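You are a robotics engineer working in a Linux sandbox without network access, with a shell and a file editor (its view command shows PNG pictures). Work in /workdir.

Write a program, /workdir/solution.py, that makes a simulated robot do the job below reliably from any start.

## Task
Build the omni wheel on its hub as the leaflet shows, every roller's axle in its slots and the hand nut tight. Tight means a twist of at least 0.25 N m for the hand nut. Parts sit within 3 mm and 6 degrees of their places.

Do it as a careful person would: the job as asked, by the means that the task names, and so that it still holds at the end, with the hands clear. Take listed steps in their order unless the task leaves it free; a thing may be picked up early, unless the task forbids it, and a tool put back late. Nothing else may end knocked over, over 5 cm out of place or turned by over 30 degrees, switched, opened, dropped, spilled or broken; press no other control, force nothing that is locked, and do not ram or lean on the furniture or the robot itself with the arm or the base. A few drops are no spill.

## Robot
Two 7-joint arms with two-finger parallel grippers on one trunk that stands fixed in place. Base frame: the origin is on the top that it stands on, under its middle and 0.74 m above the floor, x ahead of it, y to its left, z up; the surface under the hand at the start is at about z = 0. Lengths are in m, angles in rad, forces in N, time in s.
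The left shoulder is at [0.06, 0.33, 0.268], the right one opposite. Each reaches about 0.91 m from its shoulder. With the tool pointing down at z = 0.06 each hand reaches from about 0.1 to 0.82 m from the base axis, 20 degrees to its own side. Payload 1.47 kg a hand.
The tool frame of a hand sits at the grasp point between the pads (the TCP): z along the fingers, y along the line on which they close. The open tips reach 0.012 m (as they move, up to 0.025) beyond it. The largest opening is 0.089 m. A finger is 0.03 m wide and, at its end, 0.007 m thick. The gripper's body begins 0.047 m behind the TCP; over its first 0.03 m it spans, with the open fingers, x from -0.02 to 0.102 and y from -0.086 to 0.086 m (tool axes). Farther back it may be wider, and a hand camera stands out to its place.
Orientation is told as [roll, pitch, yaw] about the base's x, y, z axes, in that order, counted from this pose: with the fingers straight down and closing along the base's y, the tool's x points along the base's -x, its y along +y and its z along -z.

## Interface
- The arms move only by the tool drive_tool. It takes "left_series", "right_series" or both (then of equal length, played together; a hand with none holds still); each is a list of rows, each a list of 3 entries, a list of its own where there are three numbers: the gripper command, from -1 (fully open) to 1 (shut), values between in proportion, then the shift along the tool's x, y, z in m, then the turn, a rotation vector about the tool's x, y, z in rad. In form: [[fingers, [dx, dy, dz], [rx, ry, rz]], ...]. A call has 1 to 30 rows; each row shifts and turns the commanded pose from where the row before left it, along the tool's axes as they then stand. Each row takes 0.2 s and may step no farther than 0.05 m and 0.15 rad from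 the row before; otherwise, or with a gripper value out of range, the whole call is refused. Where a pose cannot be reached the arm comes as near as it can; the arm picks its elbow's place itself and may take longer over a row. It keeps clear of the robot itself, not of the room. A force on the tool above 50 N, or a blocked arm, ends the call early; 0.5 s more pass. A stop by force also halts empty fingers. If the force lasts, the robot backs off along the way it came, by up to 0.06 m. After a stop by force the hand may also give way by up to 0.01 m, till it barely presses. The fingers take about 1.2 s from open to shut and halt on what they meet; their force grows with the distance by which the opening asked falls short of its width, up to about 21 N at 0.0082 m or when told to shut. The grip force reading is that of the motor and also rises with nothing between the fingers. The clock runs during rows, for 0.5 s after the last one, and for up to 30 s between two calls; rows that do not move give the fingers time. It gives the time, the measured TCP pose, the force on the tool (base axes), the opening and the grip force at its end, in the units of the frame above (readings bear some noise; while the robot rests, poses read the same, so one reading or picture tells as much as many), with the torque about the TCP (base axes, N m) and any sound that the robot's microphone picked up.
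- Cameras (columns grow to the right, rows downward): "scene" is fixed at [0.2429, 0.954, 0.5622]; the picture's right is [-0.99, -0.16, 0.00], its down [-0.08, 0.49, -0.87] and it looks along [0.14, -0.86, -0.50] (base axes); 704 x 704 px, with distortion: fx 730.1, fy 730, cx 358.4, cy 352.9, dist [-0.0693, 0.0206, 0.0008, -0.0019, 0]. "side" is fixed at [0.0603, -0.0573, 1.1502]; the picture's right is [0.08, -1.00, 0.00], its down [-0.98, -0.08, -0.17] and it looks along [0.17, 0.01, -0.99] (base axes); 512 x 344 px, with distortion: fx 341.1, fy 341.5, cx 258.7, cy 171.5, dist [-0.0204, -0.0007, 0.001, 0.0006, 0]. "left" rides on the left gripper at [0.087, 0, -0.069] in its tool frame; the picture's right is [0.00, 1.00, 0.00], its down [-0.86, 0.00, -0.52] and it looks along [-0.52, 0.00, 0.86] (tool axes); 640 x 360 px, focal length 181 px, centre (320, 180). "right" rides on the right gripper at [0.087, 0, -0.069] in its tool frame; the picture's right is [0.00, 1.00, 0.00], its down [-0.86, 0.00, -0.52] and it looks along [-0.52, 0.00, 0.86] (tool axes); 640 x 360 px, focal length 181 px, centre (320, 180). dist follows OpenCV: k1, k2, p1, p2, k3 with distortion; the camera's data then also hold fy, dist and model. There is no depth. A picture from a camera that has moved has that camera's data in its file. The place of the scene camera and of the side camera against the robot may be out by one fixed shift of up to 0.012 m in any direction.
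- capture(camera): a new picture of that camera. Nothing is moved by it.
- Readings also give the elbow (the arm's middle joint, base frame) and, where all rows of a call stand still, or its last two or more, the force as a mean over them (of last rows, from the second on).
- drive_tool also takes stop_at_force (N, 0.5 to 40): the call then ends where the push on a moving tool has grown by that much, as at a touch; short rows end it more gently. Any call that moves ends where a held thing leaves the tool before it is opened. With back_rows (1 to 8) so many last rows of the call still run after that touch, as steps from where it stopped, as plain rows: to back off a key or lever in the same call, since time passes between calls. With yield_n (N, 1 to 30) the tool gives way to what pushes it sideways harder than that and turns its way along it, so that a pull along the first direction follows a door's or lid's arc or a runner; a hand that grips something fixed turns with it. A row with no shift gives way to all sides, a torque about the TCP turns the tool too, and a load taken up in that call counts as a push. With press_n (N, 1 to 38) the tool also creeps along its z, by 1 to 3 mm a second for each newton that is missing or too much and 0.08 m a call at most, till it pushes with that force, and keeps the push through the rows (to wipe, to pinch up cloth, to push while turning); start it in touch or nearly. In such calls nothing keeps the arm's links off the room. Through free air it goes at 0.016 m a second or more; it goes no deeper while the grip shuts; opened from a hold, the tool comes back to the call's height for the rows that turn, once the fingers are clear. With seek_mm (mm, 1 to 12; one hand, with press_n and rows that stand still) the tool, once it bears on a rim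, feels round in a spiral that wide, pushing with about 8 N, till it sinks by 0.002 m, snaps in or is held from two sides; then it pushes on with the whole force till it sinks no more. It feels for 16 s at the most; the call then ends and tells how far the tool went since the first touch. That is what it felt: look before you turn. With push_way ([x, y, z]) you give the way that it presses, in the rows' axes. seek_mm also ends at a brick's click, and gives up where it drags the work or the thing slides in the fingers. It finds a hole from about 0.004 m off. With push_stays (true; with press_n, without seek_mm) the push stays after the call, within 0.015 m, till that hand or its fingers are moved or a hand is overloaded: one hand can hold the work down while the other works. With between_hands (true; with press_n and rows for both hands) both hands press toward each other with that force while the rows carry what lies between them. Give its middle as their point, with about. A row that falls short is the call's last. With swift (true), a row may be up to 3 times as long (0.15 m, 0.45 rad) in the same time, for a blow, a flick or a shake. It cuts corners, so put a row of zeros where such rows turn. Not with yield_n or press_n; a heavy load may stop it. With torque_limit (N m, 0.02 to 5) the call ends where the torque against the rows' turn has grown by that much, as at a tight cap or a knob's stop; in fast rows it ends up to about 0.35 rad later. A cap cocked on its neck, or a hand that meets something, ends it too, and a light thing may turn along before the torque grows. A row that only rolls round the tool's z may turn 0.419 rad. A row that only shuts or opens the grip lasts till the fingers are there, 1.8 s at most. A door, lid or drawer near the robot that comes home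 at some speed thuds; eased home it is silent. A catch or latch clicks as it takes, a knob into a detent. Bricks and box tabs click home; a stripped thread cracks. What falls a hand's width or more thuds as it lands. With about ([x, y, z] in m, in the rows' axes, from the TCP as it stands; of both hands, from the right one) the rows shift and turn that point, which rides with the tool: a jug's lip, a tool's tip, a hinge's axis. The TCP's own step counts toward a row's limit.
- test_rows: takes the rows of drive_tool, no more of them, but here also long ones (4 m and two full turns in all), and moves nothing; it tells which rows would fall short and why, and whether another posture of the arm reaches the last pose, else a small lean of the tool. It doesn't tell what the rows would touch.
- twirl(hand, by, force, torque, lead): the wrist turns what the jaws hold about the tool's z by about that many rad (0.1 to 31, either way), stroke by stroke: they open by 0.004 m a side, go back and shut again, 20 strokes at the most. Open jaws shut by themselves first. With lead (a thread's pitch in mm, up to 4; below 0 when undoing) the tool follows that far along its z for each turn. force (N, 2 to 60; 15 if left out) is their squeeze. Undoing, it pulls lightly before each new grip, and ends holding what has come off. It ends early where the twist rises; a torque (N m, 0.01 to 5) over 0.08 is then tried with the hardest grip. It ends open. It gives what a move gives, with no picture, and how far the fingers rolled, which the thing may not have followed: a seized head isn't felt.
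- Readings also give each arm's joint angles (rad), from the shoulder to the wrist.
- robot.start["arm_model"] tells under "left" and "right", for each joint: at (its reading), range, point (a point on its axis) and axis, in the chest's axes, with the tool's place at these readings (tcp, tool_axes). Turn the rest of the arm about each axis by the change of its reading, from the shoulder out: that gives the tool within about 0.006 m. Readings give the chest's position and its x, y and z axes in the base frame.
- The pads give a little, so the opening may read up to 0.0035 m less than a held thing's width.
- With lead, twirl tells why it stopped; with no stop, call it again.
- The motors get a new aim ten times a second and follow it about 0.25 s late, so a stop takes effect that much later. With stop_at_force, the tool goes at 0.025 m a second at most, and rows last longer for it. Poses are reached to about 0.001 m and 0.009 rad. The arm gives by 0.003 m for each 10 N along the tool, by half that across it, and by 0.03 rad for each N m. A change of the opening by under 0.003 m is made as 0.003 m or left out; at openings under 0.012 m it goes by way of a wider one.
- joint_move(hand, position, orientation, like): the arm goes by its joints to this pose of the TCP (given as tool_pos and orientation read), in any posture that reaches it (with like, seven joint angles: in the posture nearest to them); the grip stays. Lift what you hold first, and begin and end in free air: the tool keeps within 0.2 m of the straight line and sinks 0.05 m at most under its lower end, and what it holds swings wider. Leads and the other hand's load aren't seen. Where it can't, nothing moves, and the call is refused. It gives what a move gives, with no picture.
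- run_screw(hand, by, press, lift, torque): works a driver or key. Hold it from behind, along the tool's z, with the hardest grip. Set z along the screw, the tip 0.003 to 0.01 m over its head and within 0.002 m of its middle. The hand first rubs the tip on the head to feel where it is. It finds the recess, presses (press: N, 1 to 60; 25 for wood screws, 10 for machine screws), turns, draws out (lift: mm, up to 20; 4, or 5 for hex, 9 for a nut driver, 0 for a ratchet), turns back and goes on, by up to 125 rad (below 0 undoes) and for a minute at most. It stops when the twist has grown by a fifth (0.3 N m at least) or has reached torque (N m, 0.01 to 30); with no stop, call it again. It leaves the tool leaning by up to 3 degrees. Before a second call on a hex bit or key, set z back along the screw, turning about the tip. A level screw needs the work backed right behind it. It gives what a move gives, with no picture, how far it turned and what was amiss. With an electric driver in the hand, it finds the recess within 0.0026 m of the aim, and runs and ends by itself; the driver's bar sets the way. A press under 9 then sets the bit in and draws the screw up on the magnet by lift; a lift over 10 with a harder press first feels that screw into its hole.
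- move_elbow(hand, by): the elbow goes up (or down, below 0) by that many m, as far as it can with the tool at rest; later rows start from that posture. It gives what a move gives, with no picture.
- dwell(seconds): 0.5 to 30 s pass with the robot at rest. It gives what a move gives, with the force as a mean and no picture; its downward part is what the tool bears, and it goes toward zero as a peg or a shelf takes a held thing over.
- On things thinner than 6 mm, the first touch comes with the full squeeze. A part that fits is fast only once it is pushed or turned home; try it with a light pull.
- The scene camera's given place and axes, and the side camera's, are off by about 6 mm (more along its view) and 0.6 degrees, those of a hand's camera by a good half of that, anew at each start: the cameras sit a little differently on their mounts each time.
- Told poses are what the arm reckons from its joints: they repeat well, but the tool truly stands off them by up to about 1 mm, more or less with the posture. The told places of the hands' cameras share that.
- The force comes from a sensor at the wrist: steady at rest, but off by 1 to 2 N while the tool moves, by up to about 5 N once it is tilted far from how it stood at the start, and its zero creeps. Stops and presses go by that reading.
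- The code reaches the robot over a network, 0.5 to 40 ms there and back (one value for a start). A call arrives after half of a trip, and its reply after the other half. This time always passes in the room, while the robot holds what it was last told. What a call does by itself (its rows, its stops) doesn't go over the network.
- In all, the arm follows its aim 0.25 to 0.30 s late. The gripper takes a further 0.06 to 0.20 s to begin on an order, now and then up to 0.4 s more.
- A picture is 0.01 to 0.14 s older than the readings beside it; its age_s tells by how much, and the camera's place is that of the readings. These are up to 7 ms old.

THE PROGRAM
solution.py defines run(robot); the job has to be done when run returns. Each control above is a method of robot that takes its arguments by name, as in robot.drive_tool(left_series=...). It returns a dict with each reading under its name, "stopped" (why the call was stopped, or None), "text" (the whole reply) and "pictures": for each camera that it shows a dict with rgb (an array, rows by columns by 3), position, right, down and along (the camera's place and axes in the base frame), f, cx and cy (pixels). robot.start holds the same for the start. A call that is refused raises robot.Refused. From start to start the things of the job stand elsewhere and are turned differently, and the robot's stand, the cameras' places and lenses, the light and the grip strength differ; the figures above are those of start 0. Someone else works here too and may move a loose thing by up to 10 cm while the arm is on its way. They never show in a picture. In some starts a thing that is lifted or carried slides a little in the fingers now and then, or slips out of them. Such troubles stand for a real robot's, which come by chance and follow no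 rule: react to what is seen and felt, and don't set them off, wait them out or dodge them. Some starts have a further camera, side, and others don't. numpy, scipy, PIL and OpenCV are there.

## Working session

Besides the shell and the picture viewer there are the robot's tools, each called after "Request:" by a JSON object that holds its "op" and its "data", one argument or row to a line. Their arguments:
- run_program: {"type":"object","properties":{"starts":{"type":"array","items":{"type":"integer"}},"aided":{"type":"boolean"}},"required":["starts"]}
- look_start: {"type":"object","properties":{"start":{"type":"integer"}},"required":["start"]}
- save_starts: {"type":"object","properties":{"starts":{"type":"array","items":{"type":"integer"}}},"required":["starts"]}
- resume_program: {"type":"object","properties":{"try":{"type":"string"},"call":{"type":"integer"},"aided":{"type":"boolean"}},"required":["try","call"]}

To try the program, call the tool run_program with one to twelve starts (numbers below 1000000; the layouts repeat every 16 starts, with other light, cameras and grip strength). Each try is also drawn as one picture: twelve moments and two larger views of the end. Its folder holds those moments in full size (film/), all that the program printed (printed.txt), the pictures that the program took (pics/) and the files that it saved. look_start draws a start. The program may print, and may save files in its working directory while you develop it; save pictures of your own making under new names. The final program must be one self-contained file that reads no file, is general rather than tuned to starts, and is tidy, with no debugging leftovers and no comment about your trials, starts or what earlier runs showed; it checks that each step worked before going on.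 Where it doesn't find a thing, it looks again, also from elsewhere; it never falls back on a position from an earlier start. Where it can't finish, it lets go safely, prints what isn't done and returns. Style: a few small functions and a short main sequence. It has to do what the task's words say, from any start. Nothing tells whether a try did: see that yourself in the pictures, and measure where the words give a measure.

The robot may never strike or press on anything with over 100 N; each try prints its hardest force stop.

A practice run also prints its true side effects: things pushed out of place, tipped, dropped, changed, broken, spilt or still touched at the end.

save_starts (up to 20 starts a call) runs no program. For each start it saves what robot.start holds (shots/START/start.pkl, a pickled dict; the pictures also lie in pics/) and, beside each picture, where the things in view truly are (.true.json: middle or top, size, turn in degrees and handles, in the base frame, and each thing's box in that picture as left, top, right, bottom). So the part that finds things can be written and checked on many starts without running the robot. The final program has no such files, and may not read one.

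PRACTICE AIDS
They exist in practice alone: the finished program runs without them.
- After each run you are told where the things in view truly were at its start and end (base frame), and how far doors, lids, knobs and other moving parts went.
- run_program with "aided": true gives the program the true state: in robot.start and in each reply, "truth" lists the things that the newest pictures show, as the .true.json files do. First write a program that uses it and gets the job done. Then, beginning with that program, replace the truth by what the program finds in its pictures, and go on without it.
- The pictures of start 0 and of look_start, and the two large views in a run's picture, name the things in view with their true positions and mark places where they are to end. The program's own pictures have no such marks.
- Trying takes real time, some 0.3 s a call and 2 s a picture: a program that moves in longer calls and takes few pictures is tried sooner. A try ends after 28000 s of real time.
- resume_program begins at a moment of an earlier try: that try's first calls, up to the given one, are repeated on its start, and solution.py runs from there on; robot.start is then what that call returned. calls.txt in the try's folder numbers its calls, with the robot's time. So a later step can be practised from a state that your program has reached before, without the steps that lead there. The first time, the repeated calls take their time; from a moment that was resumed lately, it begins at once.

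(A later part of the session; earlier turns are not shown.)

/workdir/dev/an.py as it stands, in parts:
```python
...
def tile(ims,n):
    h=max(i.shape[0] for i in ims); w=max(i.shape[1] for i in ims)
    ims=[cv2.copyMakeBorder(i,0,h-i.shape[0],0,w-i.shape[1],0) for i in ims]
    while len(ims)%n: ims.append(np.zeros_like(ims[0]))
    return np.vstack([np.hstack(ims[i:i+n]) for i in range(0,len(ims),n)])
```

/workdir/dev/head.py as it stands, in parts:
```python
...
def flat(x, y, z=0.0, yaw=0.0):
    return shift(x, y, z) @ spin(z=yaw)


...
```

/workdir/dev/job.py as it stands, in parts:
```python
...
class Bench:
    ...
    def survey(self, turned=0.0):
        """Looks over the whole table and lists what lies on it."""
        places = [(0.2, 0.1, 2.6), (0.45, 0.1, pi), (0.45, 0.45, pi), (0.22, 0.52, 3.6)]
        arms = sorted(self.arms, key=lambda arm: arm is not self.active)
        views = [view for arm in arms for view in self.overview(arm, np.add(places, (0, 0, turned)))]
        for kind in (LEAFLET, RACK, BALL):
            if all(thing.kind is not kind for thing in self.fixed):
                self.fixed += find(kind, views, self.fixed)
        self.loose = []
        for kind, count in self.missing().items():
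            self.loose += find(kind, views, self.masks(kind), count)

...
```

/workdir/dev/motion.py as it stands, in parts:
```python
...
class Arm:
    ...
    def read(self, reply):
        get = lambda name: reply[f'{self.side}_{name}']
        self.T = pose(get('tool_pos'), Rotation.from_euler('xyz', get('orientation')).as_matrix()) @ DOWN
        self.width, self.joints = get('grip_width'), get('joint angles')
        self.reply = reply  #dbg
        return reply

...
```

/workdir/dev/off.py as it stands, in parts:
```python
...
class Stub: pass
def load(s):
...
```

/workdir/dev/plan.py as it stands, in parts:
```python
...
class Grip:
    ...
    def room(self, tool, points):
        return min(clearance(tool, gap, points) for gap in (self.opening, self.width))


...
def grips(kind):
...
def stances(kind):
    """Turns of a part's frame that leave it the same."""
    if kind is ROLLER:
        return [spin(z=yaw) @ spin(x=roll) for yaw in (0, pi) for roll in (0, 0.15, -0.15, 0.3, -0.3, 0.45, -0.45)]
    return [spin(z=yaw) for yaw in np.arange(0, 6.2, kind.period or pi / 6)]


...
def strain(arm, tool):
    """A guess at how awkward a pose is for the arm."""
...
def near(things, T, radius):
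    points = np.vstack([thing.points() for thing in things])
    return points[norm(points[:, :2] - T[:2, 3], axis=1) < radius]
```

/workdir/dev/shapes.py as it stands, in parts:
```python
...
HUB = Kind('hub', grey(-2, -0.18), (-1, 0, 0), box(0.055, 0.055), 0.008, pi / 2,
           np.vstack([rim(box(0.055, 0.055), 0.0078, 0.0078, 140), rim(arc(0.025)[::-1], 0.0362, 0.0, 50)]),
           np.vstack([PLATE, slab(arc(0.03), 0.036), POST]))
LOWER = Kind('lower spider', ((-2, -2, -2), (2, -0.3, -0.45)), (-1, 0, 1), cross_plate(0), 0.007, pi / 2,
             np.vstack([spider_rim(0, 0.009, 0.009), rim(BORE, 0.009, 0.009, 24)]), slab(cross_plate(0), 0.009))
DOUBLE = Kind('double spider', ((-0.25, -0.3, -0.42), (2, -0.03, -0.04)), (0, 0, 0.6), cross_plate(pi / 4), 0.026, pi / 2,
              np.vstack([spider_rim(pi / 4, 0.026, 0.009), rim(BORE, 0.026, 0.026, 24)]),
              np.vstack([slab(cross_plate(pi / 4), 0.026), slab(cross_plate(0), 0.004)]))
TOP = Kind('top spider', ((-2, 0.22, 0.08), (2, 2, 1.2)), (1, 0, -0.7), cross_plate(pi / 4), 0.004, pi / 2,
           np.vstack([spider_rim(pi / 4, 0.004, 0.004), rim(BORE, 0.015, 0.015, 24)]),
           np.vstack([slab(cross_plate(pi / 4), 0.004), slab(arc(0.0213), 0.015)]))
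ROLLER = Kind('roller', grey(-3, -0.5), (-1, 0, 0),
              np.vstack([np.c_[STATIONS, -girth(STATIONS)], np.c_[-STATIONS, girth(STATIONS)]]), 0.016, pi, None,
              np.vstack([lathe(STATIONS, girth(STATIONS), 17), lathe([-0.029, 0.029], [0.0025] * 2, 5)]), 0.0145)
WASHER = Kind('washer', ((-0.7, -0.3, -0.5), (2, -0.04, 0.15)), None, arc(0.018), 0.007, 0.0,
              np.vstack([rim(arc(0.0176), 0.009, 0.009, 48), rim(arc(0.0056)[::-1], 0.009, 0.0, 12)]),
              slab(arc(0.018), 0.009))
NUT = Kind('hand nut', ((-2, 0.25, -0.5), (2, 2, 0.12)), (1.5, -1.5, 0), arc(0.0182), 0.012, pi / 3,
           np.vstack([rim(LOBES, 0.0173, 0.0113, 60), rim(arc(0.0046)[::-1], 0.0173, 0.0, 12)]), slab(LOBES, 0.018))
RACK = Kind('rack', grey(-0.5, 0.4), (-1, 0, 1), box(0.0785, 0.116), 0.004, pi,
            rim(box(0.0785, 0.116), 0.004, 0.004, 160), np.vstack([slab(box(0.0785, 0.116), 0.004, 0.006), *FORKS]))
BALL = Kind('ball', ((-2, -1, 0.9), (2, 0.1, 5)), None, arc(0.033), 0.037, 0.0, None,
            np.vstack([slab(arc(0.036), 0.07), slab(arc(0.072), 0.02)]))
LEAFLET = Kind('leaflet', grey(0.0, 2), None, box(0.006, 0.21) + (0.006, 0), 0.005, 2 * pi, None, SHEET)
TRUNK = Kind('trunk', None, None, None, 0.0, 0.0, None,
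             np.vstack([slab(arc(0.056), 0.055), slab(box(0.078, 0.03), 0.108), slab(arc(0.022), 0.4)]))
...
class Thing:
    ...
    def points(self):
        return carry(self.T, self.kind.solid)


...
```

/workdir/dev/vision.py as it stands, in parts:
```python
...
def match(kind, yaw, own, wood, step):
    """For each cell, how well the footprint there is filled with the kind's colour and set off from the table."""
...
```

View /workdir/v/a.png

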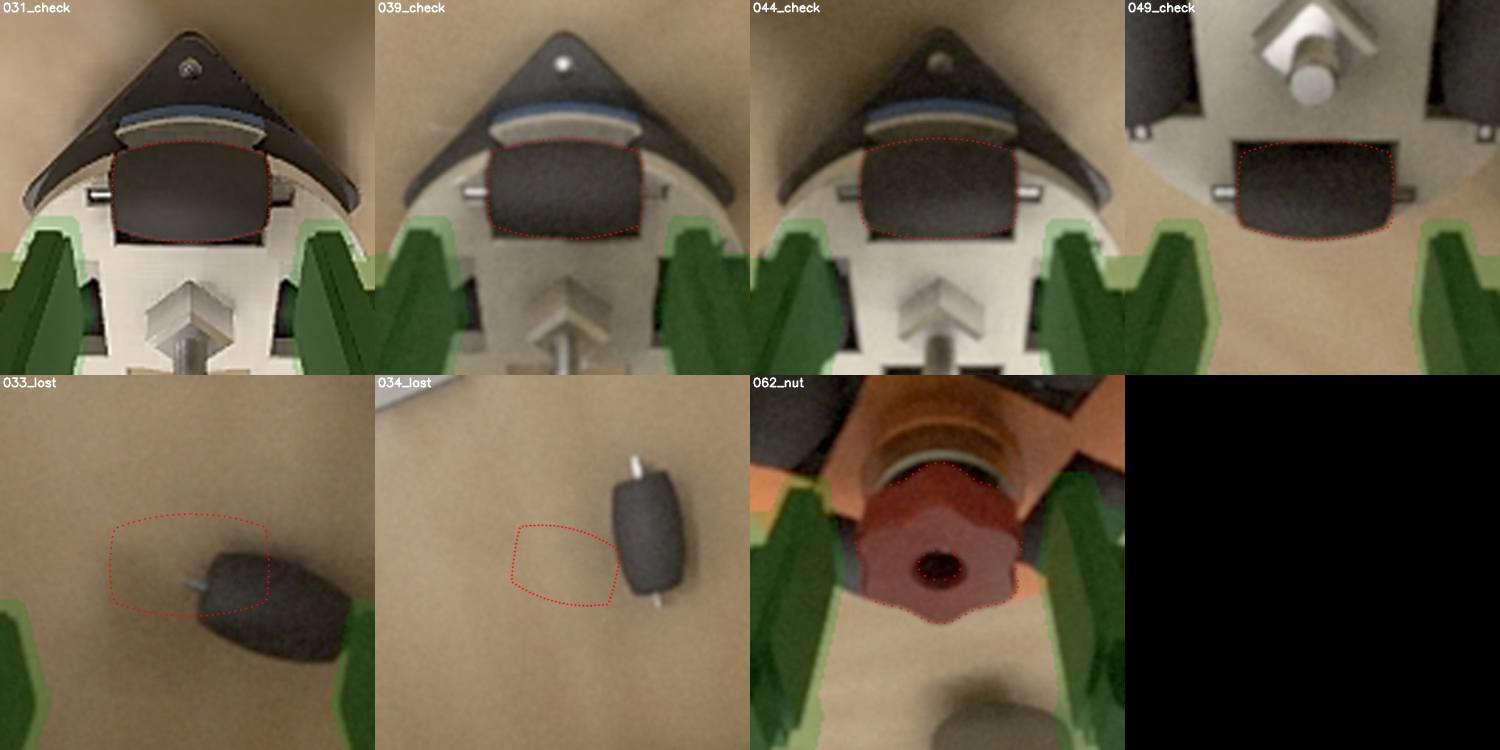

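```bash
cd /workdir; n=$(grep -n 'left the tool' runs/028_start39/log.txt | head -1 | cut -d: -f1); sed -n "$((n-5)),$((n+75))p" runs/028_start39/log.txt | sed 's/  */ /g' | cut -c1-215 | awk '/^test/{c++; if(c>3) next} !/^test/{if(c>3) print "... " c " tests"; c=0} {print}' | head -70; grep -c '^test' runs/028_start*/log.txt | tr '\n' ' '
```

```text
PLAN roller right 8.9 (178.7 -243.9 14.5 y-140) [ 0.01 0. -0.02 0. -0.3 0. ] 0.029 0.043 spot (160.0 -20.0 14.5 y120) [ 0.15 0.61 0.03 3.04 -0.08 0.32 0. ] [ 0.32 1.25 0.03 5.43 0.26 0.15 -0. ] 423.4
test right (195.5 -267.8 207.5 y43) [ 0.15 0.43 0.21 2.85 -0.08 0.32 0. ] every row is in reach
again (178.9 -244.1 14.5 y-141) [ -0. 0.25 0.04 0. 2.15 -14.21] 0.9625
again (178.8 -244.2 14.5 y-141) [ 0.11 0.01 0. -0. 0.28 -1.88] 0.9339
grasp 0.029 0.0288 (185.1 -242.4 32.8 y42) [0.32 0.37 0.54]
stopped stopped in row 12 (right hand): the held thing left the tool; the commanded pose is now the measured one (218.2 -139.7 160.7 y-13) [-0.3, 0.0, -0.4] 0.0
roller: stopped in row 12 (right hand): the held thing left the tool; the commanded pose is now the measured one
find roller [(0.83, '(160.0 -166.8 14.5 y-178)'), (0.15, '(339.2 95.8 21.0 y135)')]
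find top spider [(0.86, '(522.8 445.4 0.0 y70)'), (0.06, '(498.2 468.1 0.0 y23)')]
find washer [(0.55, '(559.6 -218.9 0.0 y1)'), (0.17, '(299.8 113.1 -0.0 y5)')]
find hand nut [(0.93, '(498.6 26.7 0.0 y26)')]
test left (160.0 -166.8 30.1 y-88) [ 0.51 -1.37 0.03 2.98 -0. -0. 0. ] every row is in reach
test left (160.0 -166.8 190.0 y-88) [ 0.51 -1.37 0.19 2.98 -0. -0. 0. ] left hand would fall short: row 7 (row 7: the arm would meet the other arm; short by 0.005 m and 0.0 rad; no clear posture reaches the last pos
test left (159.9 -164.5 29.9 y-88) [ 0.5 -1.37 0.03 2.98 -0.15 -0.01 0. ] every row is in reach
... 5 tests
PLAN roller left 4.7 (160.0 -166.8 14.5 y2) [ 0. 0. -0.02 0. 0. -1.57] 0.058 0.072 seat (261.9 17.3 68.2 y-45) [ 0.5 -1.37 0.03 2.98 -0.15 -0.01 0. ] [ 0.37 -1. 0.08 1.78 -0. -0. 0. ] 475.5
test left (156.4 -81.0 181.0 y-88) [ 0.42 -1.34 0.18 2.95 -0.15 -0.01 0. ] every row is in reach
again (160.2 -166.7 14.5 y3) [ 0.22 0.13 0.02 -0. -0.35 2.32] 1.0
stopped left hand out of reach, approached as far as the arm can (159.0 -139.4 161.9 y-88) [-0.4, 0.1, 0.2] 0.072
roller: left hand out of reach, approached as far as the arm can
find roller [(0.77, '(160.2 -166.2 14.5 y-177)'), (0.11, '(334.8 4.5 21.6 y-172)')]
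find top spider [(0.75, '(522.5 445.4 2.0 y70)'), (0.08, '(496.4 465.7 0.0 y25)')]
find washer [(0.58, '(559.7 -218.3 0.0 y-5)'), (0.14, '(121.9 342.5 0.0 y-11)')]
find hand nut [(0.83, '(498.8 26.7 0.0 y27)')]
test left (162.2 -157.5 200.0 y-27) [ 0.5 -1.36 0.2 4.03 0. -0. 0. ] left hand would fall short: row 8 (row 8: the arm would meet the other arm; short by 0.027 m and 0.0 rad; no clear posture reaches the last pose f
test left (168.0 -182.6 200.0 y53) [ 0.52 -1.36 0.2 5.43 0. -0. 0. ] left hand would fall short: row 7 (row 7: the arm would meet the other arm; short by 0.012 m and 0.017 rad; no clear posture reaches the last pose
test left (189.7 -149.2 200.0 y-119) [ 0.5 -1.31 0.2 2.37 0. -0. 0. ] left hand would fall short: row 8 (row 8: the arm would meet the other arm; short by 0.019 m and 0.035 rad; no clear posture reaches the last pos
... 4 tests
hunt roller 0.537 (160.8 -166.3 15.6 y-178) [ 0.05 -0.31 0.95]
test left (160.5 -159.3 30.1 y-88) [ 0.5 -1.37 0.03 2.98 0. -0. 0. ] left hand would fall short: row 3, 4, 5, 6, 7 (row 3: the arm would meet the other arm; short by 0.011 m and 0.419 rad; another posture of the arm
test left (160.6 -161.7 29.4 y-88) [ 0.5 -1.37 0.03 2.98 -0.3 -0.01 0. ] left hand would fall short: row 4, 5, 6, 7, 8 (row 4: the arm would meet the other arm; short by 0.009 m and 0.244 rad; another posture of the
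test left (160.9 -168.6 29.9 y-88) [ 0.51 -1.37 0.03 2.99 0.15 0.01 -0. ] left hand would fall short: row 2, 3, 4, 5, 6, 7 (row 2: the arm would meet the other arm; short by 0.005 m and 0.192 rad; no clear posture r
... 5 tests
PLAN roller left 4.8 (160.8 -166.3 14.5 y2) [ 0. 0. -0.02 0. 0. -1.57] 0.058 0.072 seat (261.9 17.3 68.2 y-45) [ 0.5 -1.37 0.03 2.98 -0.45 -0.02 0. ] [ 0.37 -1. 0.08 1.78 -0. -0. 0. ] 534.8
test left (154.8 -27.6 163.9 y-88) [ 0.37 -1.31 0.16 2.93 -0.45 -0.02 0. ] every row is in reach
again (160.4 -166.4 14.5 y3) [-0.42 -0.1 -0.05 -0. -0.79 1.64] 1.0
again (160.2 -166.2 14.5 y3) [-0.18 0.21 0.1 -0. -1.99 4.12] 1.0
grasp 0.058 0.058 (159.5 -159.5 29.0 y-87) [-0.37 -0.08 0.49]
in hand [ 0.15 0. -0.51] [-8.48 -2.38 8.06] 0.67 0.058
spider [ 0.51 0.24 -0. -0. 0. 7.95] 0.8291
lowered 0.3385 [-0.01 0.23 -0.34 -5.17 -1. -0.88]
check 0.0515 1.3235 [-0.5, 0.0, 0.3] 562.7
check 0.0439 1.3506 [-0.3, 0.1, 0.5] 565.4
test left (522.4 444.9 31.4 y-110) [ 0.48 0.24 0.03 0.98 0.02 -0. 0. ] every row is in reach
test left (522.2 442.3 190.0 y-110) [ 0.48 0.24 0.19 0.99 0.02 -0. 0. ] every row is in reach
test left (294.9 50.2 110.5 y180) [ 0.37 -0.87 0.11 0.87 -0. -0. 0. ] every row is in reach
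PLAN top spider left 2.4 (522.5 445.4 2.0 y70) [ 0. 0. -0.03 0. 0. 0. ] 0.043 0.057 seat (294.9 50.2 71.2 y-0) [ 0.48 0.24 0.03 0.98 0.02 -0. 0. ] [ 0.37 -0.87 0.1 0.87 -0. -0. 0. ] 567.7
test left (542.5 498.8 191.0 y-110) [ 0.51 0.34 0.19 0.89 0.02 -0. 0. ] every row is in reach
again (522.9 445.6 2.0 y70) [ 0.38 -0.32 -0. 0.01 0. 0.75] 0.9998
again (522.8 445.8 0.0 y70) [ 0.07 0.1 -2.04 -4.42 15.87 -0.79] 0.9695
grasp 0.0426 0.0439 (522.5 445.6 29.8 y-110) [-0.31 -0.17 0.47]
in hand [ 0.07 0. -0.78] [-3.67 -2.24 1.45] 0.65 0.0439
stopped stopped in row 13 (left hand): the force on the tool changed by as much as was asked; the commanded pose now l (294.9 50.4 106.3 y-180) [-0.3, 0.1, 0.2] 0.0439
lowered 5.4 [-0.29 0.15 -5.4 -2. 0. -2.06]
stopped stopped in row 2 (left hand): it sank and bears again, or is held from two sides; the commanded pose is now th (294.6 49.2 100.7 y-180) [0.8, 0.9, 1.2] 0.0439
sought [-0.01 -1.05 0.2 -5. -3.98 -7.07]
test right (559.7 -218.3 25.9 y-125) [ 0.51 0.22 0.03 5.54 -0. -0. 0. ] every row is in reach
test right (559.7 -218.3 190.0 y-125) [ 0.51 0.22 0.19 5.54 -0. -0. 0. ] every row is in reach
test right (295.2 50.5 122.1 y-30) [ 0.45 1.02 0.12 4.68 -0. -0. 0. ] every row is in reach
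PLAN washer right 2.9 (559.7 -218.3 0.0 y55) [ 0. 0. -0.03 0. 0. 0. ] 0.036 0.05 seat (295.2 50.5 86.2 y150) [ 0.51 0.22 0.03 5.54 -0. -0. 0. ] [ 0.45 1.02 0.11 4.68 -0. -0. 0. ] 529.8
test right (594.0 -169.0 190.0 y-125) [ 0.56 0.29 0.19 5.61 -0. -0. 0. ] every row is in reach
again (559.9 -218.2 0.0 y56) [ 0.12 -0.08 -0. -0. 0. 9.53] 1.0
again (559.3 -218.2 0.0 y59) [-0.33 0.41 -0. 0. 0. 48.12] 0.6948
grasp 0.0359 0.0356 (559.6 -218.5 26.2 y-121) [ 0.26 -0.25 0.28]
in hand [-0.2 0. 0.22] [-13.3 -22.5 -0.42] 0.74 0.0356
stopped stopped in row 9 (right hand): the force on the tool changed by as much as was asked; the commanded pose now l (295.1 50.8 112.0 y-31) [-0.5, -0.7, 0.4] 0.0356
lowered -0.2993 [-0.2 -0.24 0.3 -0.01 0.01 4.83]
test right (498.8 26.7 28.5 y-93) [ 0.57 0.68 0.03 5.45 0. -0. 0. ] every row is in reach
test right (498.8 26.7 190.0 y-93) [ 0.57 0.68 0.19 5.45 0. -0. 0. ] every row is in reach
test right (295.2 50.5 133.7 y120) [ 0.45 1.02 0.13 2.07 -0. -0. 0. ] every row is in reach
runs/028_start32/log.txt:63 runs/028_start33/log.txt:61 runs/028_start34/log.txt:65 runs/028_start35/log.txt:67 runs/028_start36/log.txt:74 runs/028_start37/log.txt:66 runs/028_start38/log.txt:71 runs/028_start39/log.txt:152 runs/028_start40/log.txt:75 runs/028_start41/log.txt:65 runs/028_start42/log.txt:58 runs/028_start43/log.txt:66 
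```

```bash
cd /workdir; python - <<'E'
import re,glob,collections
S=collections.defaultdict(list)
for f in sorted(glob.glob('runs/028_*/log.txt')):
    seen=set(); kind=None
    for l in open(f):
        if l.startswith('find'):
            k=l[5:l.index('[')].strip()
            if k in seen: continue
            seen.add(k); r=[float(x) for x in re.findall(r"\((-?[\d.]+), '",l)]
            n=8 if k=='roller' else 1
            S['find '+k].append((r[n-1] if len(r)>=n else None, r[n] if len(r)>n else 0))
        elif l.startswith('PLAN'): kind=l.split()[1]
        elif l.startswith('calib'): S['calib'].append(float(l.split()[-1]))
        elif l.startswith('in hand'): S['held '+kind].append(float(l.split()[-2]))
        elif l.startswith('spider '): S['spider'].append(float(l.split()[-1]))
        elif l.startswith('again'): S['again '+kind].append(float(l.split()[-1]))
        elif l.startswith('lowered'): S['lowered '+kind].append(round(float(l.split()[1]),1))
        elif l.startswith('sought'): S['sought '+kind].append(float(re.findall(r'-?[\d.]+',l)[2]))
        elif l.startswith('check ('): S['nut'].append(float(l.split()[-1]))
for k,v in sorted(S.items()):
    if k.startswith('find'): print(k,v)
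    else:
        v=sorted(v); print(k,len(v),[round(x,2) for x in v[:6]],[round(x,2) for x in v[-3:]])
E
grep -h '^twirl\|^check (' runs/028_start3[2-4]/log.txt | cut -c1-200
```

```text
again double 24 [0.8, 0.8, 0.81, 0.82, 0.83, 0.83] [1.0, 1.0, 1.0]
again hand 26 [0.94, 0.96, 0.96, 0.96, 0.96, 0.97] [1.0, 1.0, 1.0]
again lower 27 [0.1, 0.12, 0.76, 0.79, 0.8, 0.82] [0.98, 0.99, 0.99]
again roller 229 [0.02, 0.02, 0.04, 0.66, 0.68, 0.69] [1.0, 1.0, 1.0]
again top 24 [0.87, 0.92, 0.92, 0.92, 0.93, 0.94] [1.0, 1.0, 1.0]
again washer 24 [0.68, 0.69, 0.69, 0.69, 0.8, 0.83] [1.0, 1.0, 1.0]
calib 24 [0.79, 0.8, 0.81, 0.82, 0.83, 0.83] [0.89, 0.9, 0.91]
find ball [(0.6, 0), (0.73, 0), (0.67, 0), (0.71, 0), (0.71, 0), (0.61, 0), (0.69, 0), (0.7, 0), (0.76, 0), (0.73, 0), (0.79, 0), (0.58, 0)]
find double spider [(0.46, 0.07), (0.6, 0.08), (0.62, 0.08), (0.62, 0.08), (0.59, 0.08), (0.49, 0.07), (0.61, 0.07), (0.68, 0.07), (0.66, 0.08), (0.6, 0.05), (0.54, 0.08), (0.6, 0.07)]
find hand nut [(0.81, 0), (0.9, 0), (0.82, 0), (0.79, 0), (0.88, 0), (0.95, 0), (0.92, 0), (0.95, 0), (0.8, 0.07), (0.87, 0), (0.96, 0), (0.82, 0)]
find leaflet [(0.83, 0), (0.44, 0.31), (None, 0), (0.86, 0.36), (0.61, 0.29), (0.53, 0), (0.63, 0.59), (0.82, 0), (0.62, 0.61), (0.75, 0), (0.61, 0), (0.46, 0.46)]
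find lower spider [(0.77, 0.09), (0.81, 0.1), (0.73, 0.09), (0.68, 0.08), (0.7, 0.1), (0.73, 0.11), (0.75, 0.13), (0.79, 0.1), (0.62, 0.07), (0.72, 0.09), (0.71, 0.09), (0.79, 0.1)]
find rack [(0.76, 0.28), (0.74, 0.26), (0.72, 0.26), (0.7, 0.21), (0.69, 0.32), (0.72, 0.21), (0.64, 0.19), (0.8, 0.3), (0.71, 0.23), (0.77, 0.22), (0.77, 0.22), (0.84, 0.26)]
find roller [(0.68, 0.23), (0.51, 0.22), (0.41, 0.06), (0.62, 0), (0.35, 0), (0.47, 0), (0.53, 0), (0.69, 0), (0.52, 0.09), (0.62, 0), (0.74, 0), (0.64, 0.1)]
find top spider [(0.78, 0.07), (0.86, 0.07), (0.88, 0.06), (0.83, 0.08), (0.89, 0.08), (0.82, 0.07), (0.93, 0.07), (0.86, 0.06), (0.72, 0.07), (0.82, 0.07), (0.78, 0.07), (0.82, 0.07)]
find washer [(0.69, 0.16), (0.73, 0.14), (0.89, 0.08), (0.68, 0.07), (0.62, 0.15), (0.51, 0.23), (0.79, 0.14), (0.51, 0.15), (0.7, 0.14), (0.61, 0.25), (0.71, 0.2), (0.81, 0.08)]
held double 12 [0.48, 0.5, 0.52, 0.53, 0.53, 0.62] [0.73, 0.74, 0.77]
held hand 12 [0.64, 0.81, 0.86, 0.86, 0.86, 0.87] [0.89, 0.93, 0.96]
held lower 12 [0.58, 0.61, 0.61, 0.62, 0.62, 0.62] [0.67, 0.69, 0.71]
held roller 97 [0.67, 0.69, 0.71, 0.79, 0.8, 0.8] [1.0, 1.0, 1.0]
held top 12 [0.43, 0.6, 0.6, 0.62, 0.65, 0.65] [0.7, 0.74, 0.77]
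held washer 12 [0.64, 0.71, 0.72, 0.74, 0.76, 0.76] [0.85, 0.87, 0.91]
lowered double 12 [-0.4, -0.4, -0.3, -0.2, 0.0, 0.3] [37.2, 37.5, 37.7]
lowered hand 12 [6.7, 6.7, 6.7, 6.7, 6.7, 6.8] [7.0, 7.0, 7.0]
lowered lower 12 [-0.4, -0.3, -0.1, 0.1, 0.1, 0.1] [46.4, 47.9, 48.5]
lowered roller 99 [-1.4, -1.2, -1.1, -1.0, -1.0, -0.9] [1.0, 2.1, 2.7]
lowered top 12 [-0.4, -0.3, 0.1, 0.1, 0.2, 1.9] [10.8, 11.1, 11.5]
lowered washer 12 [-0.5, -0.3, -0.3, -0.2, -0.1, -0.1] [0.1, 0.3, 15.5]
nut 50 [0.58, 0.58, 0.62, 0.63, 0.63, 0.65] [0.88, 0.9, 0.94]
sought double 6 [-0.43, -0.3, -0.0, 0.2, 0.4, 0.5] [0.2, 0.4, 0.5]
sought lower 5 [-1.95, -1.34, -0.3, -0.1, 0.21] [-0.3, -0.1, 0.21]
sought top 7 [-1.31, -1.11, 0.09, 0.1, 0.2, 0.2] [0.2, 0.2, 0.4]
sought washer 1 [0.1] [0.1]
spider 97 [0.77, 0.78, 0.79, 0.79, 0.79, 0.8] [0.94, 0.95, 0.95]
twirl 4 None 3.997 (295.0 0.1 129.0 y72) 0.0509 580.9
check (295.1 0.5 101.5 y-168) 0.8524
twirl 12 None 12.008 (295.3 0.6 127.7 y-75) 0.0513 625.3
check (295.0 0.4 98.0 y44) 0.7746
twirl 12 None 12.008 (295.1 0.9 123.4 y-43) 0.0509 677.6
check (295.5 -0.1 96.2 y78) 0.6318
twirl 12 the twist at the wrist rose to the torque asked for 2.897 (295.1 0.4 124.7 y-24) 0.0505 705.3
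check (295.8 0.1 95.3 y102) 0.6978
twirl 4 None 3.997 (295.4 -148.6 129.9 y-109) 0.0508 540.6
check (295.6 -148.7 101.1 y11) 0.8815
twirl 12 None 12.008 (295.4 -149.2 125.1 y-77) 0.0504 593.0
check (295.6 -149.5 98.7 y43) 0.9022
twirl 12 None 12.008 (295.5 -149.5 123.7 y-45) 0.0508 646.4
check (296.5 -149.9 96.6 y75) 0.6253
twirl 12 the twist at the wrist rose to the torque asked for 3.019 (295.2 -149.2 123.6 y-16) 0.0508 674.0
check (296.1 -149.4 95.1 y103) 0.7986
twirl 4 None 3.997 (294.9 49.4 129.3 y-168) 0.0509 568.4
check (294.9 49.5 100.8 y-49) 0.8654
twirl 12 None 12.008 (295.2 49.9 125.7 y-136) 0.0509 622.1
check (294.7 49.7 98.2 y-15) 0.7427
twirl 12 None 12.008 (295.6 49.8 123.8 y-103) 0.0509 675.9
check (294.2 49.5 95.5 y17) 0.8521
twirl 12 the twist at the wrist rose to the torque asked for 3.089 (295.0 49.6 124.1 y-77) 0.0509 704.3
check (295.0 49.2 94.7 y41) 0.7544
```

```bash
cd /workdir; grep -m1 'find leaflet' runs/028_start*/log.txt | cut -c1-200; ls runs/028_start34/pics | head -50 | tr '\n' ' '; sed -n 1,73p dev/off.py | head -40; cat dev/mkset.py
```

```text
runs/028_start32/log.txt:find leaflet [(0.83, '(594.0 72.0 0.0 y-0)')]
runs/028_start33/log.txt:find leaflet [(0.44, '(600.0 -108.0 0.0 y-0)'), (0.31, '(-8.0 488.0 0.0 y-0)')]
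runs/028_start34/log.txt:find leaflet []
runs/028_start35/log.txt:find leaflet [(0.86, '(588.0 300.0 0.0 y-0)'), (0.36, '(-8.0 -490.0 0.0 y-0)')]
runs/028_start36/log.txt:find leaflet [(0.61, '(536.0 58.0 0.0 y1)'), (0.29, '(584.0 116.0 0.0 y-0)')]
runs/028_start37/log.txt:find leaflet [(0.53, '(582.0 66.0 0.0 y-1)')]
runs/028_start38/log.txt:find leaflet [(0.63, '(552.0 136.0 0.0 y3)'), (0.59, '(550.0 170.0 0.0 y3)')]
runs/028_start39/log.txt:find leaflet [(0.82, '(596.0 90.0 0.0 y-0)')]
runs/028_start40/log.txt:find leaflet [(0.62, '(544.0 34.0 0.0 y5)'), (0.61, '(542.0 50.0 0.0 y5)')]
runs/028_start41/log.txt:find leaflet [(0.75, '(600.0 22.0 0.0 y-0)')]
runs/028_start42/log.txt:find leaflet [(0.61, '(596.0 54.0 0.0 y-0)')]
runs/028_start43/log.txt:find leaflet [(0.46, '(586.0 -60.0 0.0 y6)'), (0.46, '(588.0 -80.0 0.0 y6)')]
000_left.json 000_left.png 000_right.json 000_right.png 000_scene.json 000_scene.png 000_side.json 000_side.png 013_left.json 013_left.png 016_left.json 016_left.png 022_left.json 022_left.png 028_left.json 028_left.png 034_left.json 034_left.png 043_right.json 043_right.png 049_right.json 049_right.png 055_right.json 055_right.png 061_right.json 061_right.png 067_right.json 067_right.png 071_right.json 071_right.png 076_right.json 076_right.png 080_right.json 080_right.png 090_left.json 090_left.png 095_left.json 095_left.png 099_left.json 099_left.png 104_left.json 104_left.png 121_left.json 121_left.png 123_left.json 123_left.png 131_left.json 131_left.png 147_left.json 147_left.png import pickle, glob, time
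for f in ('head','shapes','vision'): exec(open(f'/workdir/dev/{f}.py').read())
exec(open('/workdir/dev/an.py').read())
np.set_printoptions(suppress=True, precision=2, linewidth=200)
class Stub: pass
def load(s):
    S, tr = pickle.load(open(glob.glob(f'/workdir/runs/0*_start{s}/shots.pkl')[0], 'rb'))
    arms = {k: Stub() for k in ('left', 'right')}; V = []
    for k, a in arms.items(): a.mount = np.eye(4); a.side = k; a.width=.0888
    for tag, side, T, pic, j in S:
        arms[side].T = T; v = View(pic, arms[side]); v.tag = tag; v.raw = pic['rgb']; V.append(v)
    u = {}
    for t in tr: u[t['name'], round(t['centre'][0], 2) if 'roller' in t['name'] else 0, round(t['centre'][1], 2) if 'roller' in t['name'] else 0] = t
    return arms, V, list(u.values())
def draw(view, things, k=3, centre=None, half=80):
    im=gam(view.raw[...,::-1]).copy(); im[view.free<.5]=(im[view.free<.5]*.7+[0,50,0]).astype(np.uint8)
    UV=[view.project(outline(kd,T,view)[0]) for kd,T in things]
    m=(np.vstack(UV).mean(0) if centre is None else np.array(centre)).astype(int); m=np.clip(m,0,[640,360])
    im=cv2.copyMakeBorder(im,400,400,400,400,0)[m[1]+400-half:m[1]+400+half,m[0]+400-half:m[0]+400+half]
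    im=cv2.resize(im,None,fx=k,fy=k,interpolation=cv2.INTER_CUBIC)
    for uv,c in zip(UV,[(0,0,255),(0,255,255),(255,0,255),(255,255,0)]*5):
        for q in (uv-m+half+.5)*k-.5:
            if abs(q).max()<5000: cv2.circle(im,tuple((q*16).astype(int)),16,c,-1,cv2.LINE_AA,4)
    return im
def calib(arms,V,verbose=False,spans=(8,6,4,3,2,1.5,1.5)):
    c=candidates(HUB,[v for v in V if v.tag=='survey']); T=c[0][1]
    for a in arms.values():
        a.hub,sc=fit(HUB,T,[v for v in V if v.arm is a and v.tag=='hub'],(.01,.01,0,0,0,.1),None,spans,True)
        if verbose: print(' ',a.side,[round(x[0],2) for x in c[:3]],a.hub[:2,3]*1000,round(wrap(heading(a.hub),pi/2)*1000,1),untwist(a.mount)*1000,round(sc,2))
NAMES={'lower spider':LOWER,'double spider':DOUBLE,'top spider':TOP,'wheel roller':ROLLER,'thick washer':WASHER,'hand nut':NUT,'tennis ball':BALL}
KINDS={k.name:k for k in (HUB,LOWER,DOUBLE,TOP,ROLLER,WASHER,NUT)}
def ov(run,n):
    d=pickle.load(open(glob.glob(f'/workdir/runs/{run}/ov/{n:03d}_*.pkl')[0],'rb'))
    a=Stub(); a.mount=d['mount']; a.T=d['tool']; a.width=d['width']; t=d['told']
    v=View(dict(rgb=d['rgb'],position=t[:3,3],right=t[:3,0],down=t[:3,1],along=t[:3,2],f=d['f'],cx=d['centre'][0]+.5,cy=d['centre'][1]+.5),a)
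    return v,[(KINDS[k],T) for k,T in d['things']]
def note(*a): pass
def mm(T): return '(%.1f %.1f %.1f y%.0f)' % (*(T[:3, 3] * 1000), np.degrees(heading(T)))
def draw2(view, kind, T, k=5, half=108, span=2, gray=False):
    im=gam(view.raw[...,::-1]).copy()
# rebuild the searches of a run: views + known things + true place
exec(open('/workdir/dev/off.py').read())
import re, json, sys, os
ALL={k.name:k for k in (HUB,LOWER,DOUBLE,TOP,ROLLER,WASHER,NUT,RACK,BALL,LEAFLET)}
def P(s):
    x,y,z,a=re.match(r'\(?(\S+) (\S+) (\S+) y(-?\d+)',s).groups(); return flat(float(x)/1e3,float(y)/1e3,float(z)/1e3,np.radians(float(a)))
S=[]
for run in sorted(glob.glob(f'/workdir/runs/{sys.argv[1]}_*')):
    name=run.split('/')[-1]; M=mounts(name)
    J=sorted([(int(f.split('/')[-1].split('_')[0]),f) for f in glob.glob(run+'/pics/*_left.json')+glob.glob(run+'/pics/*_right.json')])
    J=[(f,json.load(open(f))) for _,f in J]
    H=sorted(glob.glob(run+'/ov/*_hunt.pkl')); h=0
    fixed={}; loose={}; built=[]; plan=None; per={}; last=None
    for l in open(run+'/log.txt'):
        if l.startswith('calib'): fixed['hub']=P(l[l.index('('):]); fixed[l.split()[1]]=fixed['hub']
        elif l.startswith('find'):
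            k=l[5:l.index(' [')]; F=[(float(r),P(p)) for r,p in re.findall(r"\((\d\.\d+), '\(([^)]*)\)'",l)]
            F=[T for r,T in F if r>.27]
            if k in ('leaflet','rack','ball'):
                if F: fixed[k]=F[0]
            else: loose[k]=F if k=='roller' else F[:1]
            plan=None
        elif l.startswith('PLAN'):
            k=re.match(r'PLAN (.*?) (left|right)',l)[1]
            if plan and plan[3]: built.append(plan[:2]); loose[plan[0]]=[T for T in loose.get(plan[0],[]) if apart(T,plan[2])>.02]
            plan=[k,P(l[l.index(' seat (')+6:]),P(l[l.index('('):]),False] if ' seat (' in l else None
        elif l.startswith('lowered') and plan: plan[3]=True
        elif l.startswith('hunt'):
            k=re.match(r'hunt (.*?) -?\d',l)[1]; d=pickle.load(open(H[h],'rb')); h+=1
            r=float(l[len(k)+6:].split()[0]); T=d['things'][0][1]
            i=[i for i,(f,j) in enumerate(J) if norm(np.subtract(j['position'],d['told'][:3,3]))<1e-4 and (cv2.imread(f[:-4]+'png')[...,::-1]==d['rgb']).all()][0]
            V=[(f,j) for f,j in J[i-3:i+1] if j['position'][2]<d['told'][2,3]+.01]
            side=J[i][0].split('_')[-1][:-5]
            key=(k,len(built),last); per[key]=per.get(key,0)+1
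            if per[key]<=3:
                known=[('hub',fixed[side])]+[(n,T_) for n,T_ in fixed.items() if n in ALL and n!='hub']+built+[(n,T_) for n,F in loose.items() for T_ in F]
                S.append(dict(run=name,n=int(H[h-1].split('/')[-1][:3]),kind=k,V=V,mount=d['mount'],known=known,nb=len(built),drop=last,old=(r,T)))
            if r>.15 and apart(T,fixed[side])<.004 and k!='hand nut': built.append((k,T))
        elif ':' in l and not l.startswith(('stopped','test')):
            plan=None
            if 'DROP' in l: last=l.split('->')[1].strip()
            elif 'left the tool' in l: last='slip'
pickle.dump(S,open(f'/workdir/runs/set{sys.argv[1]}.pkl','wb')); print(len(S))
for s in S: print(s['run'][4:],s['n'],s['kind'],s['nb'],len(s['V']),s['drop'],'%.2f r%.0f z%.0f'%(s['old'][0],apart(s['old'][1],s['known'][0][1])*1e3,s['old'][1][2,3]*1e3))
```

```bash
cd /workdir; sed -n 40,73p dev/off.py; cat > /tmp/lf.py <<'E'
exec(open('/workdir/dev/off.py').read())
import json,sys
ims=[cv2.imread(f'/workdir/runs/028_start34/pics/{n}.png') for n in ('071_right','076_right','095_left','099_left')]
cv2.imwrite('/workdir/v/a.png',tile(ims,2))
E
python /tmp/lf.py
```

```text
    im=gam(view.raw[...,::-1]).copy()
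    if gray: im=np.repeat(np.clip((view.rgb@kind.tint)*150+100,0,255).astype(np.uint8)[...,None],3,2)
    P,n,off,cl=measure(kind,T,view,span); uv=view.project(P)
    m=np.clip(((uv.min(0)+uv.max(0))/2).astype(int),0,[640,360])
    im=cv2.copyMakeBorder(im,400,400,400,400,0)[m[1]+400-half:m[1]+400+half,m[0]+400-half:m[0]+400+half]
    im=cv2.resize(im,None,fx=k,fy=k,interpolation=cv2.INTER_CUBIC)
    f=lambda q:tuple((((q-m+half+.5)*k-.5)*16).astype(int))
    for q,nn,o,c in zip(uv,n,off,cl):
        col=(0,0,255) if c>.5 else (255,0,255) if c>0 else (0,0,0)
        cv2.circle(im,f(q),24,col,-1,cv2.LINE_AA,4)
        if c>0: cv2.line(im,f(q),f(q+nn*o*4),(0,255,255),1,cv2.LINE_AA,4)
    return im
def pics(run, mounts, width=.072):
    import json
    arms={k:Stub() for k in ('left','right')}; V={}
    M0=pose([.087,0,-.069],np.array([[0,1,0],[-.857,0,-.515],[-.515,0,.857]]).T)
    for k,a in arms.items(): a.mount=twist(np.array(mounts[k])/1000); a.width=width; a.side=k
    for f in sorted(glob.glob(f'/workdir/runs/{run}/pics/*_left.json')+glob.glob(f'/workdir/runs/{run}/pics/*_right.json')):
        d=json.load(open(f)); a=arms[f.split('_')[-1][:-5]]; d['rgb']=cv2.imread(f[:-4]+'png')[...,::-1]
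        a.T=pose(d['position'],np.array([d[k] for k in ('right','down','along')]).T)@inv(M0)
        v=View(d,a); v.raw=d['rgb']; V[int(f.split('/')[-1].split('_')[0])]=v
    return V
def mounts(run):
    import re
    return {l.split()[1]:[float(x) for x in re.search(r'\[(.*)\]',l)[1].split()] for l in open(f'/workdir/runs/{run}/printed.txt') if l.startswith('calib')}
def mounts(run):
    import re
    return {l.split()[1]:[float(x) for x in re.search(r'\[(.*)\]',l)[1].split()] for l in open(f'/workdir/runs/{run}/log.txt') if l.startswith('calib')}
def drop(run,i=-1):
    d=pickle.load(open(sorted(glob.glob(f'/workdir/runs/{run}/drop*.pkl'))[i],'rb'))
    a=Stub(); a.mount=d['mount']; a.width=.0888; a.hub=d['hub']; V=[]
    for T,pic,tr in d['S']:
        a.T=T; v=View(pic,a); v.raw=pic['rgb']; V.append(v)
    return d,V
```

View /workdir/v/a.png

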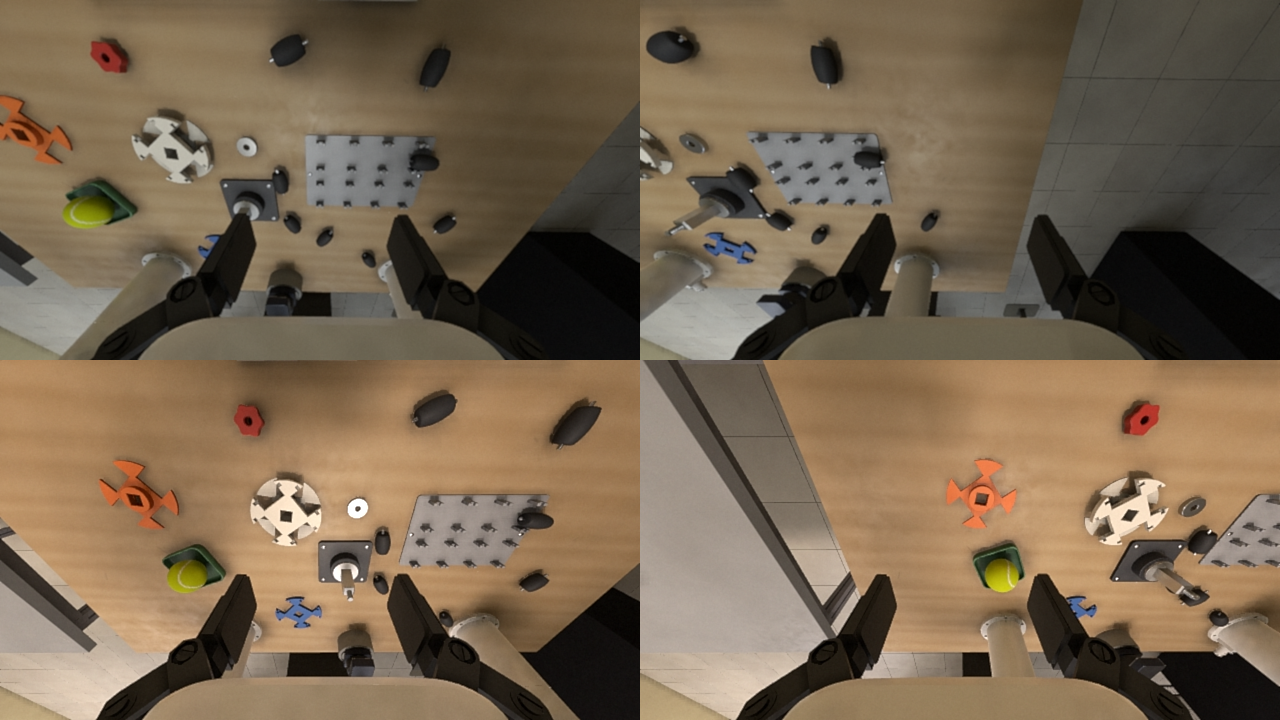

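```bash
cd /workdir; sed -i 's/places = \[(0.2, 0.1, 2.6), (0.45, 0.1, pi), (0.45, 0.45, pi)/places = [(0.2, 0.1, 2.6), (0.48, 0.1, pi), (0.45, 0.45, pi)/' dev/job.py; cat /tmp/g.py | head -40; python - <<'E'
import json,glob,numpy as np,collections
P=collections.defaultdict(list)
for s in range(16):
    u={}
    for f in glob.glob(f'/workdir/shots/{s}/**/*.true.json',recursive=True):
        d=json.load(open(f)); d=d if isinstance(d,list) else d.get('things',d)
        for t in d: u[t['name'],round(t['centre'][0],3),round(t['centre'][1],3)]=t
    hub=[t for t in u.values() if 'hub' in t['name']]
    for t in u.values(): P[t['name']].append(t['centre']+list(np.subtract(t['centre'][:2],hub[0]['centre'][:2])) if hub else t['centre']+[np.nan]*2)
for k,v in P.items():
    v=np.array(v); print(k,len(v),np.nanmin(v,0).round(3),np.nanmax(v,0).round(3))
E
```

```text
exec(open('/workdir/dev/hset.py').read())
exec(open('/workdir/dev/motion.py').read()); exec(open('/workdir/dev/plan.py').read())
for k in KINDS.values():
    if k is not HUB: G=list(grips(k)); print(k.name,len(G),sum(g.square for g in G))
want={('start18',62),('start19',48),('start20',72),('start24',22),('start20',29),('start17',62),('start20',87),('start18',26),('start21',30),('start25',59)}
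def best(thing,known):
    ar=near(known,thing.T,.16); O=[]
    for g in grips(thing.kind):
        for st in stances(thing.kind):
            tool=thing.T@st@g.hand
            if g.room(tool,ar)>.002: O.append((round(g.cost+1.5*norm(tool[:2,2]),2),round(norm(tool[:2,2]),2),round(g.width,3),g.square))
    return len(O),sorted(O)[:2]
for c in cases():
    if c[0]=='s' and (c[1]['run'][4:],c[1]['n']) in want or c[0]=='d' and (c[1][0][4:],c[1][1]) in (('start22',2),('start28',1)):
        name,kind,V,known,centre=case(c); T=hunt(kind,V,known,centre)
        print(name,mm(T),*best(Thing(kind,T),known))
r=Thing(ROLLER,flat(.4016,.0988,.0157,np.radians(7))); s=Thing(LOWER,flat(.4086,.1479,0,np.radians(81)))
print(lies_on(r,s),lies_on(s,r),best(r,[s]))
lower spider 16 [ 0.059 -0.046  0.005 -0.186  0.038] [0.409 0.453 0.005 0.164 0.203]
double spider 16 [ 0.383 -0.002  0.013  0.088  0.073] [0.493 0.358 0.013 0.198 0.207]
top spider 16 [0.371 0.209 0.008 0.103 0.282] [0.523 0.563 0.008 0.228 0.441]
wheel roller 128 [ 0.061 -0.614  0.014 -0.184 -0.464] [0.58  0.324 0.022 0.285 0.165]
thick washer 16 [ 0.098 -0.258  0.005 -0.147 -0.308] [0.559 0.238 0.005 0.264 0.081]
hand nut 16 [ 0.215 -0.38   0.009 -0.08  -0.43 ] [0.573 0.199 0.009 0.278 0.21 ]
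wheel leaflet 14 [ 0.631 -0.11   0.133  0.381 -0.058] [0.703 0.191 0.133 0.408 0.069]
wheel hub 16 [ 0.245 -0.15   0.062  0.     0.   ] [0.295 0.25  0.062 0.    0.   ]
tennis ball 8 [ 0.13   0.149  0.037 -0.165  0.273] [ 0.289  0.523  0.037 -0.006  0.339]
small green dish 2 [ 0.13   0.367  0.01  -0.165  0.273] [ 0.289  0.523  0.01  -0.006  0.317]
```

```bash
cd /workdir; cat > /tmp/mc.py <<'E'
exec(open('/workdir/dev/off.py').read())
exec(open('/workdir/dev/motion.py').read()); exec(open('/workdir/dev/plan.py').read())
import re,sys
from multiprocessing import Pool
def P(s):
    x,y,z,a=re.match(r'\(?(\S+) (\S+) (\S+) y(-?\d+)',s).groups(); return flat(float(x)/1e3,float(y)/1e3,float(z)/1e3,np.radians(float(a)))
def fixed(run):
    F=[Thing(TRUNK,np.eye(4))]; seen=set()
    for l in open(run+'/log.txt'):
        if l.startswith('calib') and 'hub' not in seen: seen.add('hub'); F.insert(0,Thing(HUB,P(l[l.index('('):])))
        for k in (LEAFLET,RACK,BALL):
            if l.startswith('find '+k.name) and k not in seen and "'(" in l: seen.add(k); F.append(Thing(k,P(l[l.index("'(")+1:])))
    return F
arms=[]
for s in (1,-1):
    a=Stub(); a.sign=s; a.base=np.array([.06,.33*s]); arms.append(a)
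def job(arg):
    run,ki,seed=arg; kind=(ROLLER,WASHER,NUT,LOWER,DOUBLE,TOP)[ki]
    F=fixed(run); rng=np.random.default_rng(seed); pts=np.vstack([t.points() for t in F]); low=cKDTree(pts[pts[:,2]<.06,:2]); hub=F[0].T
    ways=list(grips(kind)); out=[]
    while len(out)<(120 if kind is ROLLER else 40):
        T=flat(rng.uniform(.04,.6),hub[1,3]+rng.uniform(-.48,.45),kind.rest,rng.uniform(0,6.3)); th=Thing(kind,T); p=th.points()[:,:2]
        if low.query(p)[0].min()<.004 or min(norm(p-a.base,axis=1).min() for a in arms)<.066 or p[:,0].max()>hub[0,3]+.3: continue
        O=sorted([(g.cost+strain(a,T@st@g.hand),i,j) for a in arms for i,g in enumerate(ways) for j,st in enumerate(stances(kind))])
        ar=near(F,T,.16); S=stances(kind); best=99
        for c,i,j in O:
            if c>15: break
            tool=T@S[j]@ways[i].hand
            if tool[2,2]<-.6 and ways[i].room(tool,ar)>.002: best=c; break
        nearest=min(F,key=lambda t:cKDTree(t.points()[:,:2]).query(p)[0].min())
        out.append((kind.name,best,T[0,3],T[1,3],nearest.kind.name,cKDTree(nearest.points()[:,:2]).query(p)[0].min(),min(norm(T[:2,3]-a.base) for a in arms)))
    return out
runs=sorted(glob.glob('/workdir/runs/028_*'))
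with Pool(8) as p: R=sum(p.map(job,[(r,k,i*10+k) for i,r in enumerate(runs) for k in range(6)]),[])
for k in (ROLLER,WASHER,NUT,LOWER,DOUBLE,TOP):
    r=[x for x in R if x[0]==k.name]; bad=[x for x in r if x[1]>15]
    print(k.name,len(r),'none',len(bad),'cost>5',sum(5<x[1]<=15 for x in r),Counter(x[4] for x in bad))
    for x in bad[:12]: print('   ',np.round(x[2:4],3),x[4],round(x[5]*1000),round(x[6],2))
E
nproc; time OMP_NUM_THREADS=1 python /tmp/mc.py
```

```text
2
roller 1440 none 0 cost>5 0 Counter()
washer 480 none 0 cost>5 0 Counter()
hand nut 480 none 0 cost>5 1 Counter()
lower spider 480 none 0 cost>5 0 Counter()
double spider 480 none 0 cost>5 0 Counter()
top spider 480 none 0 cost>5 0 Counter()
real	3m0.389s
user	5m57.011s
sys	0m0.162s
```

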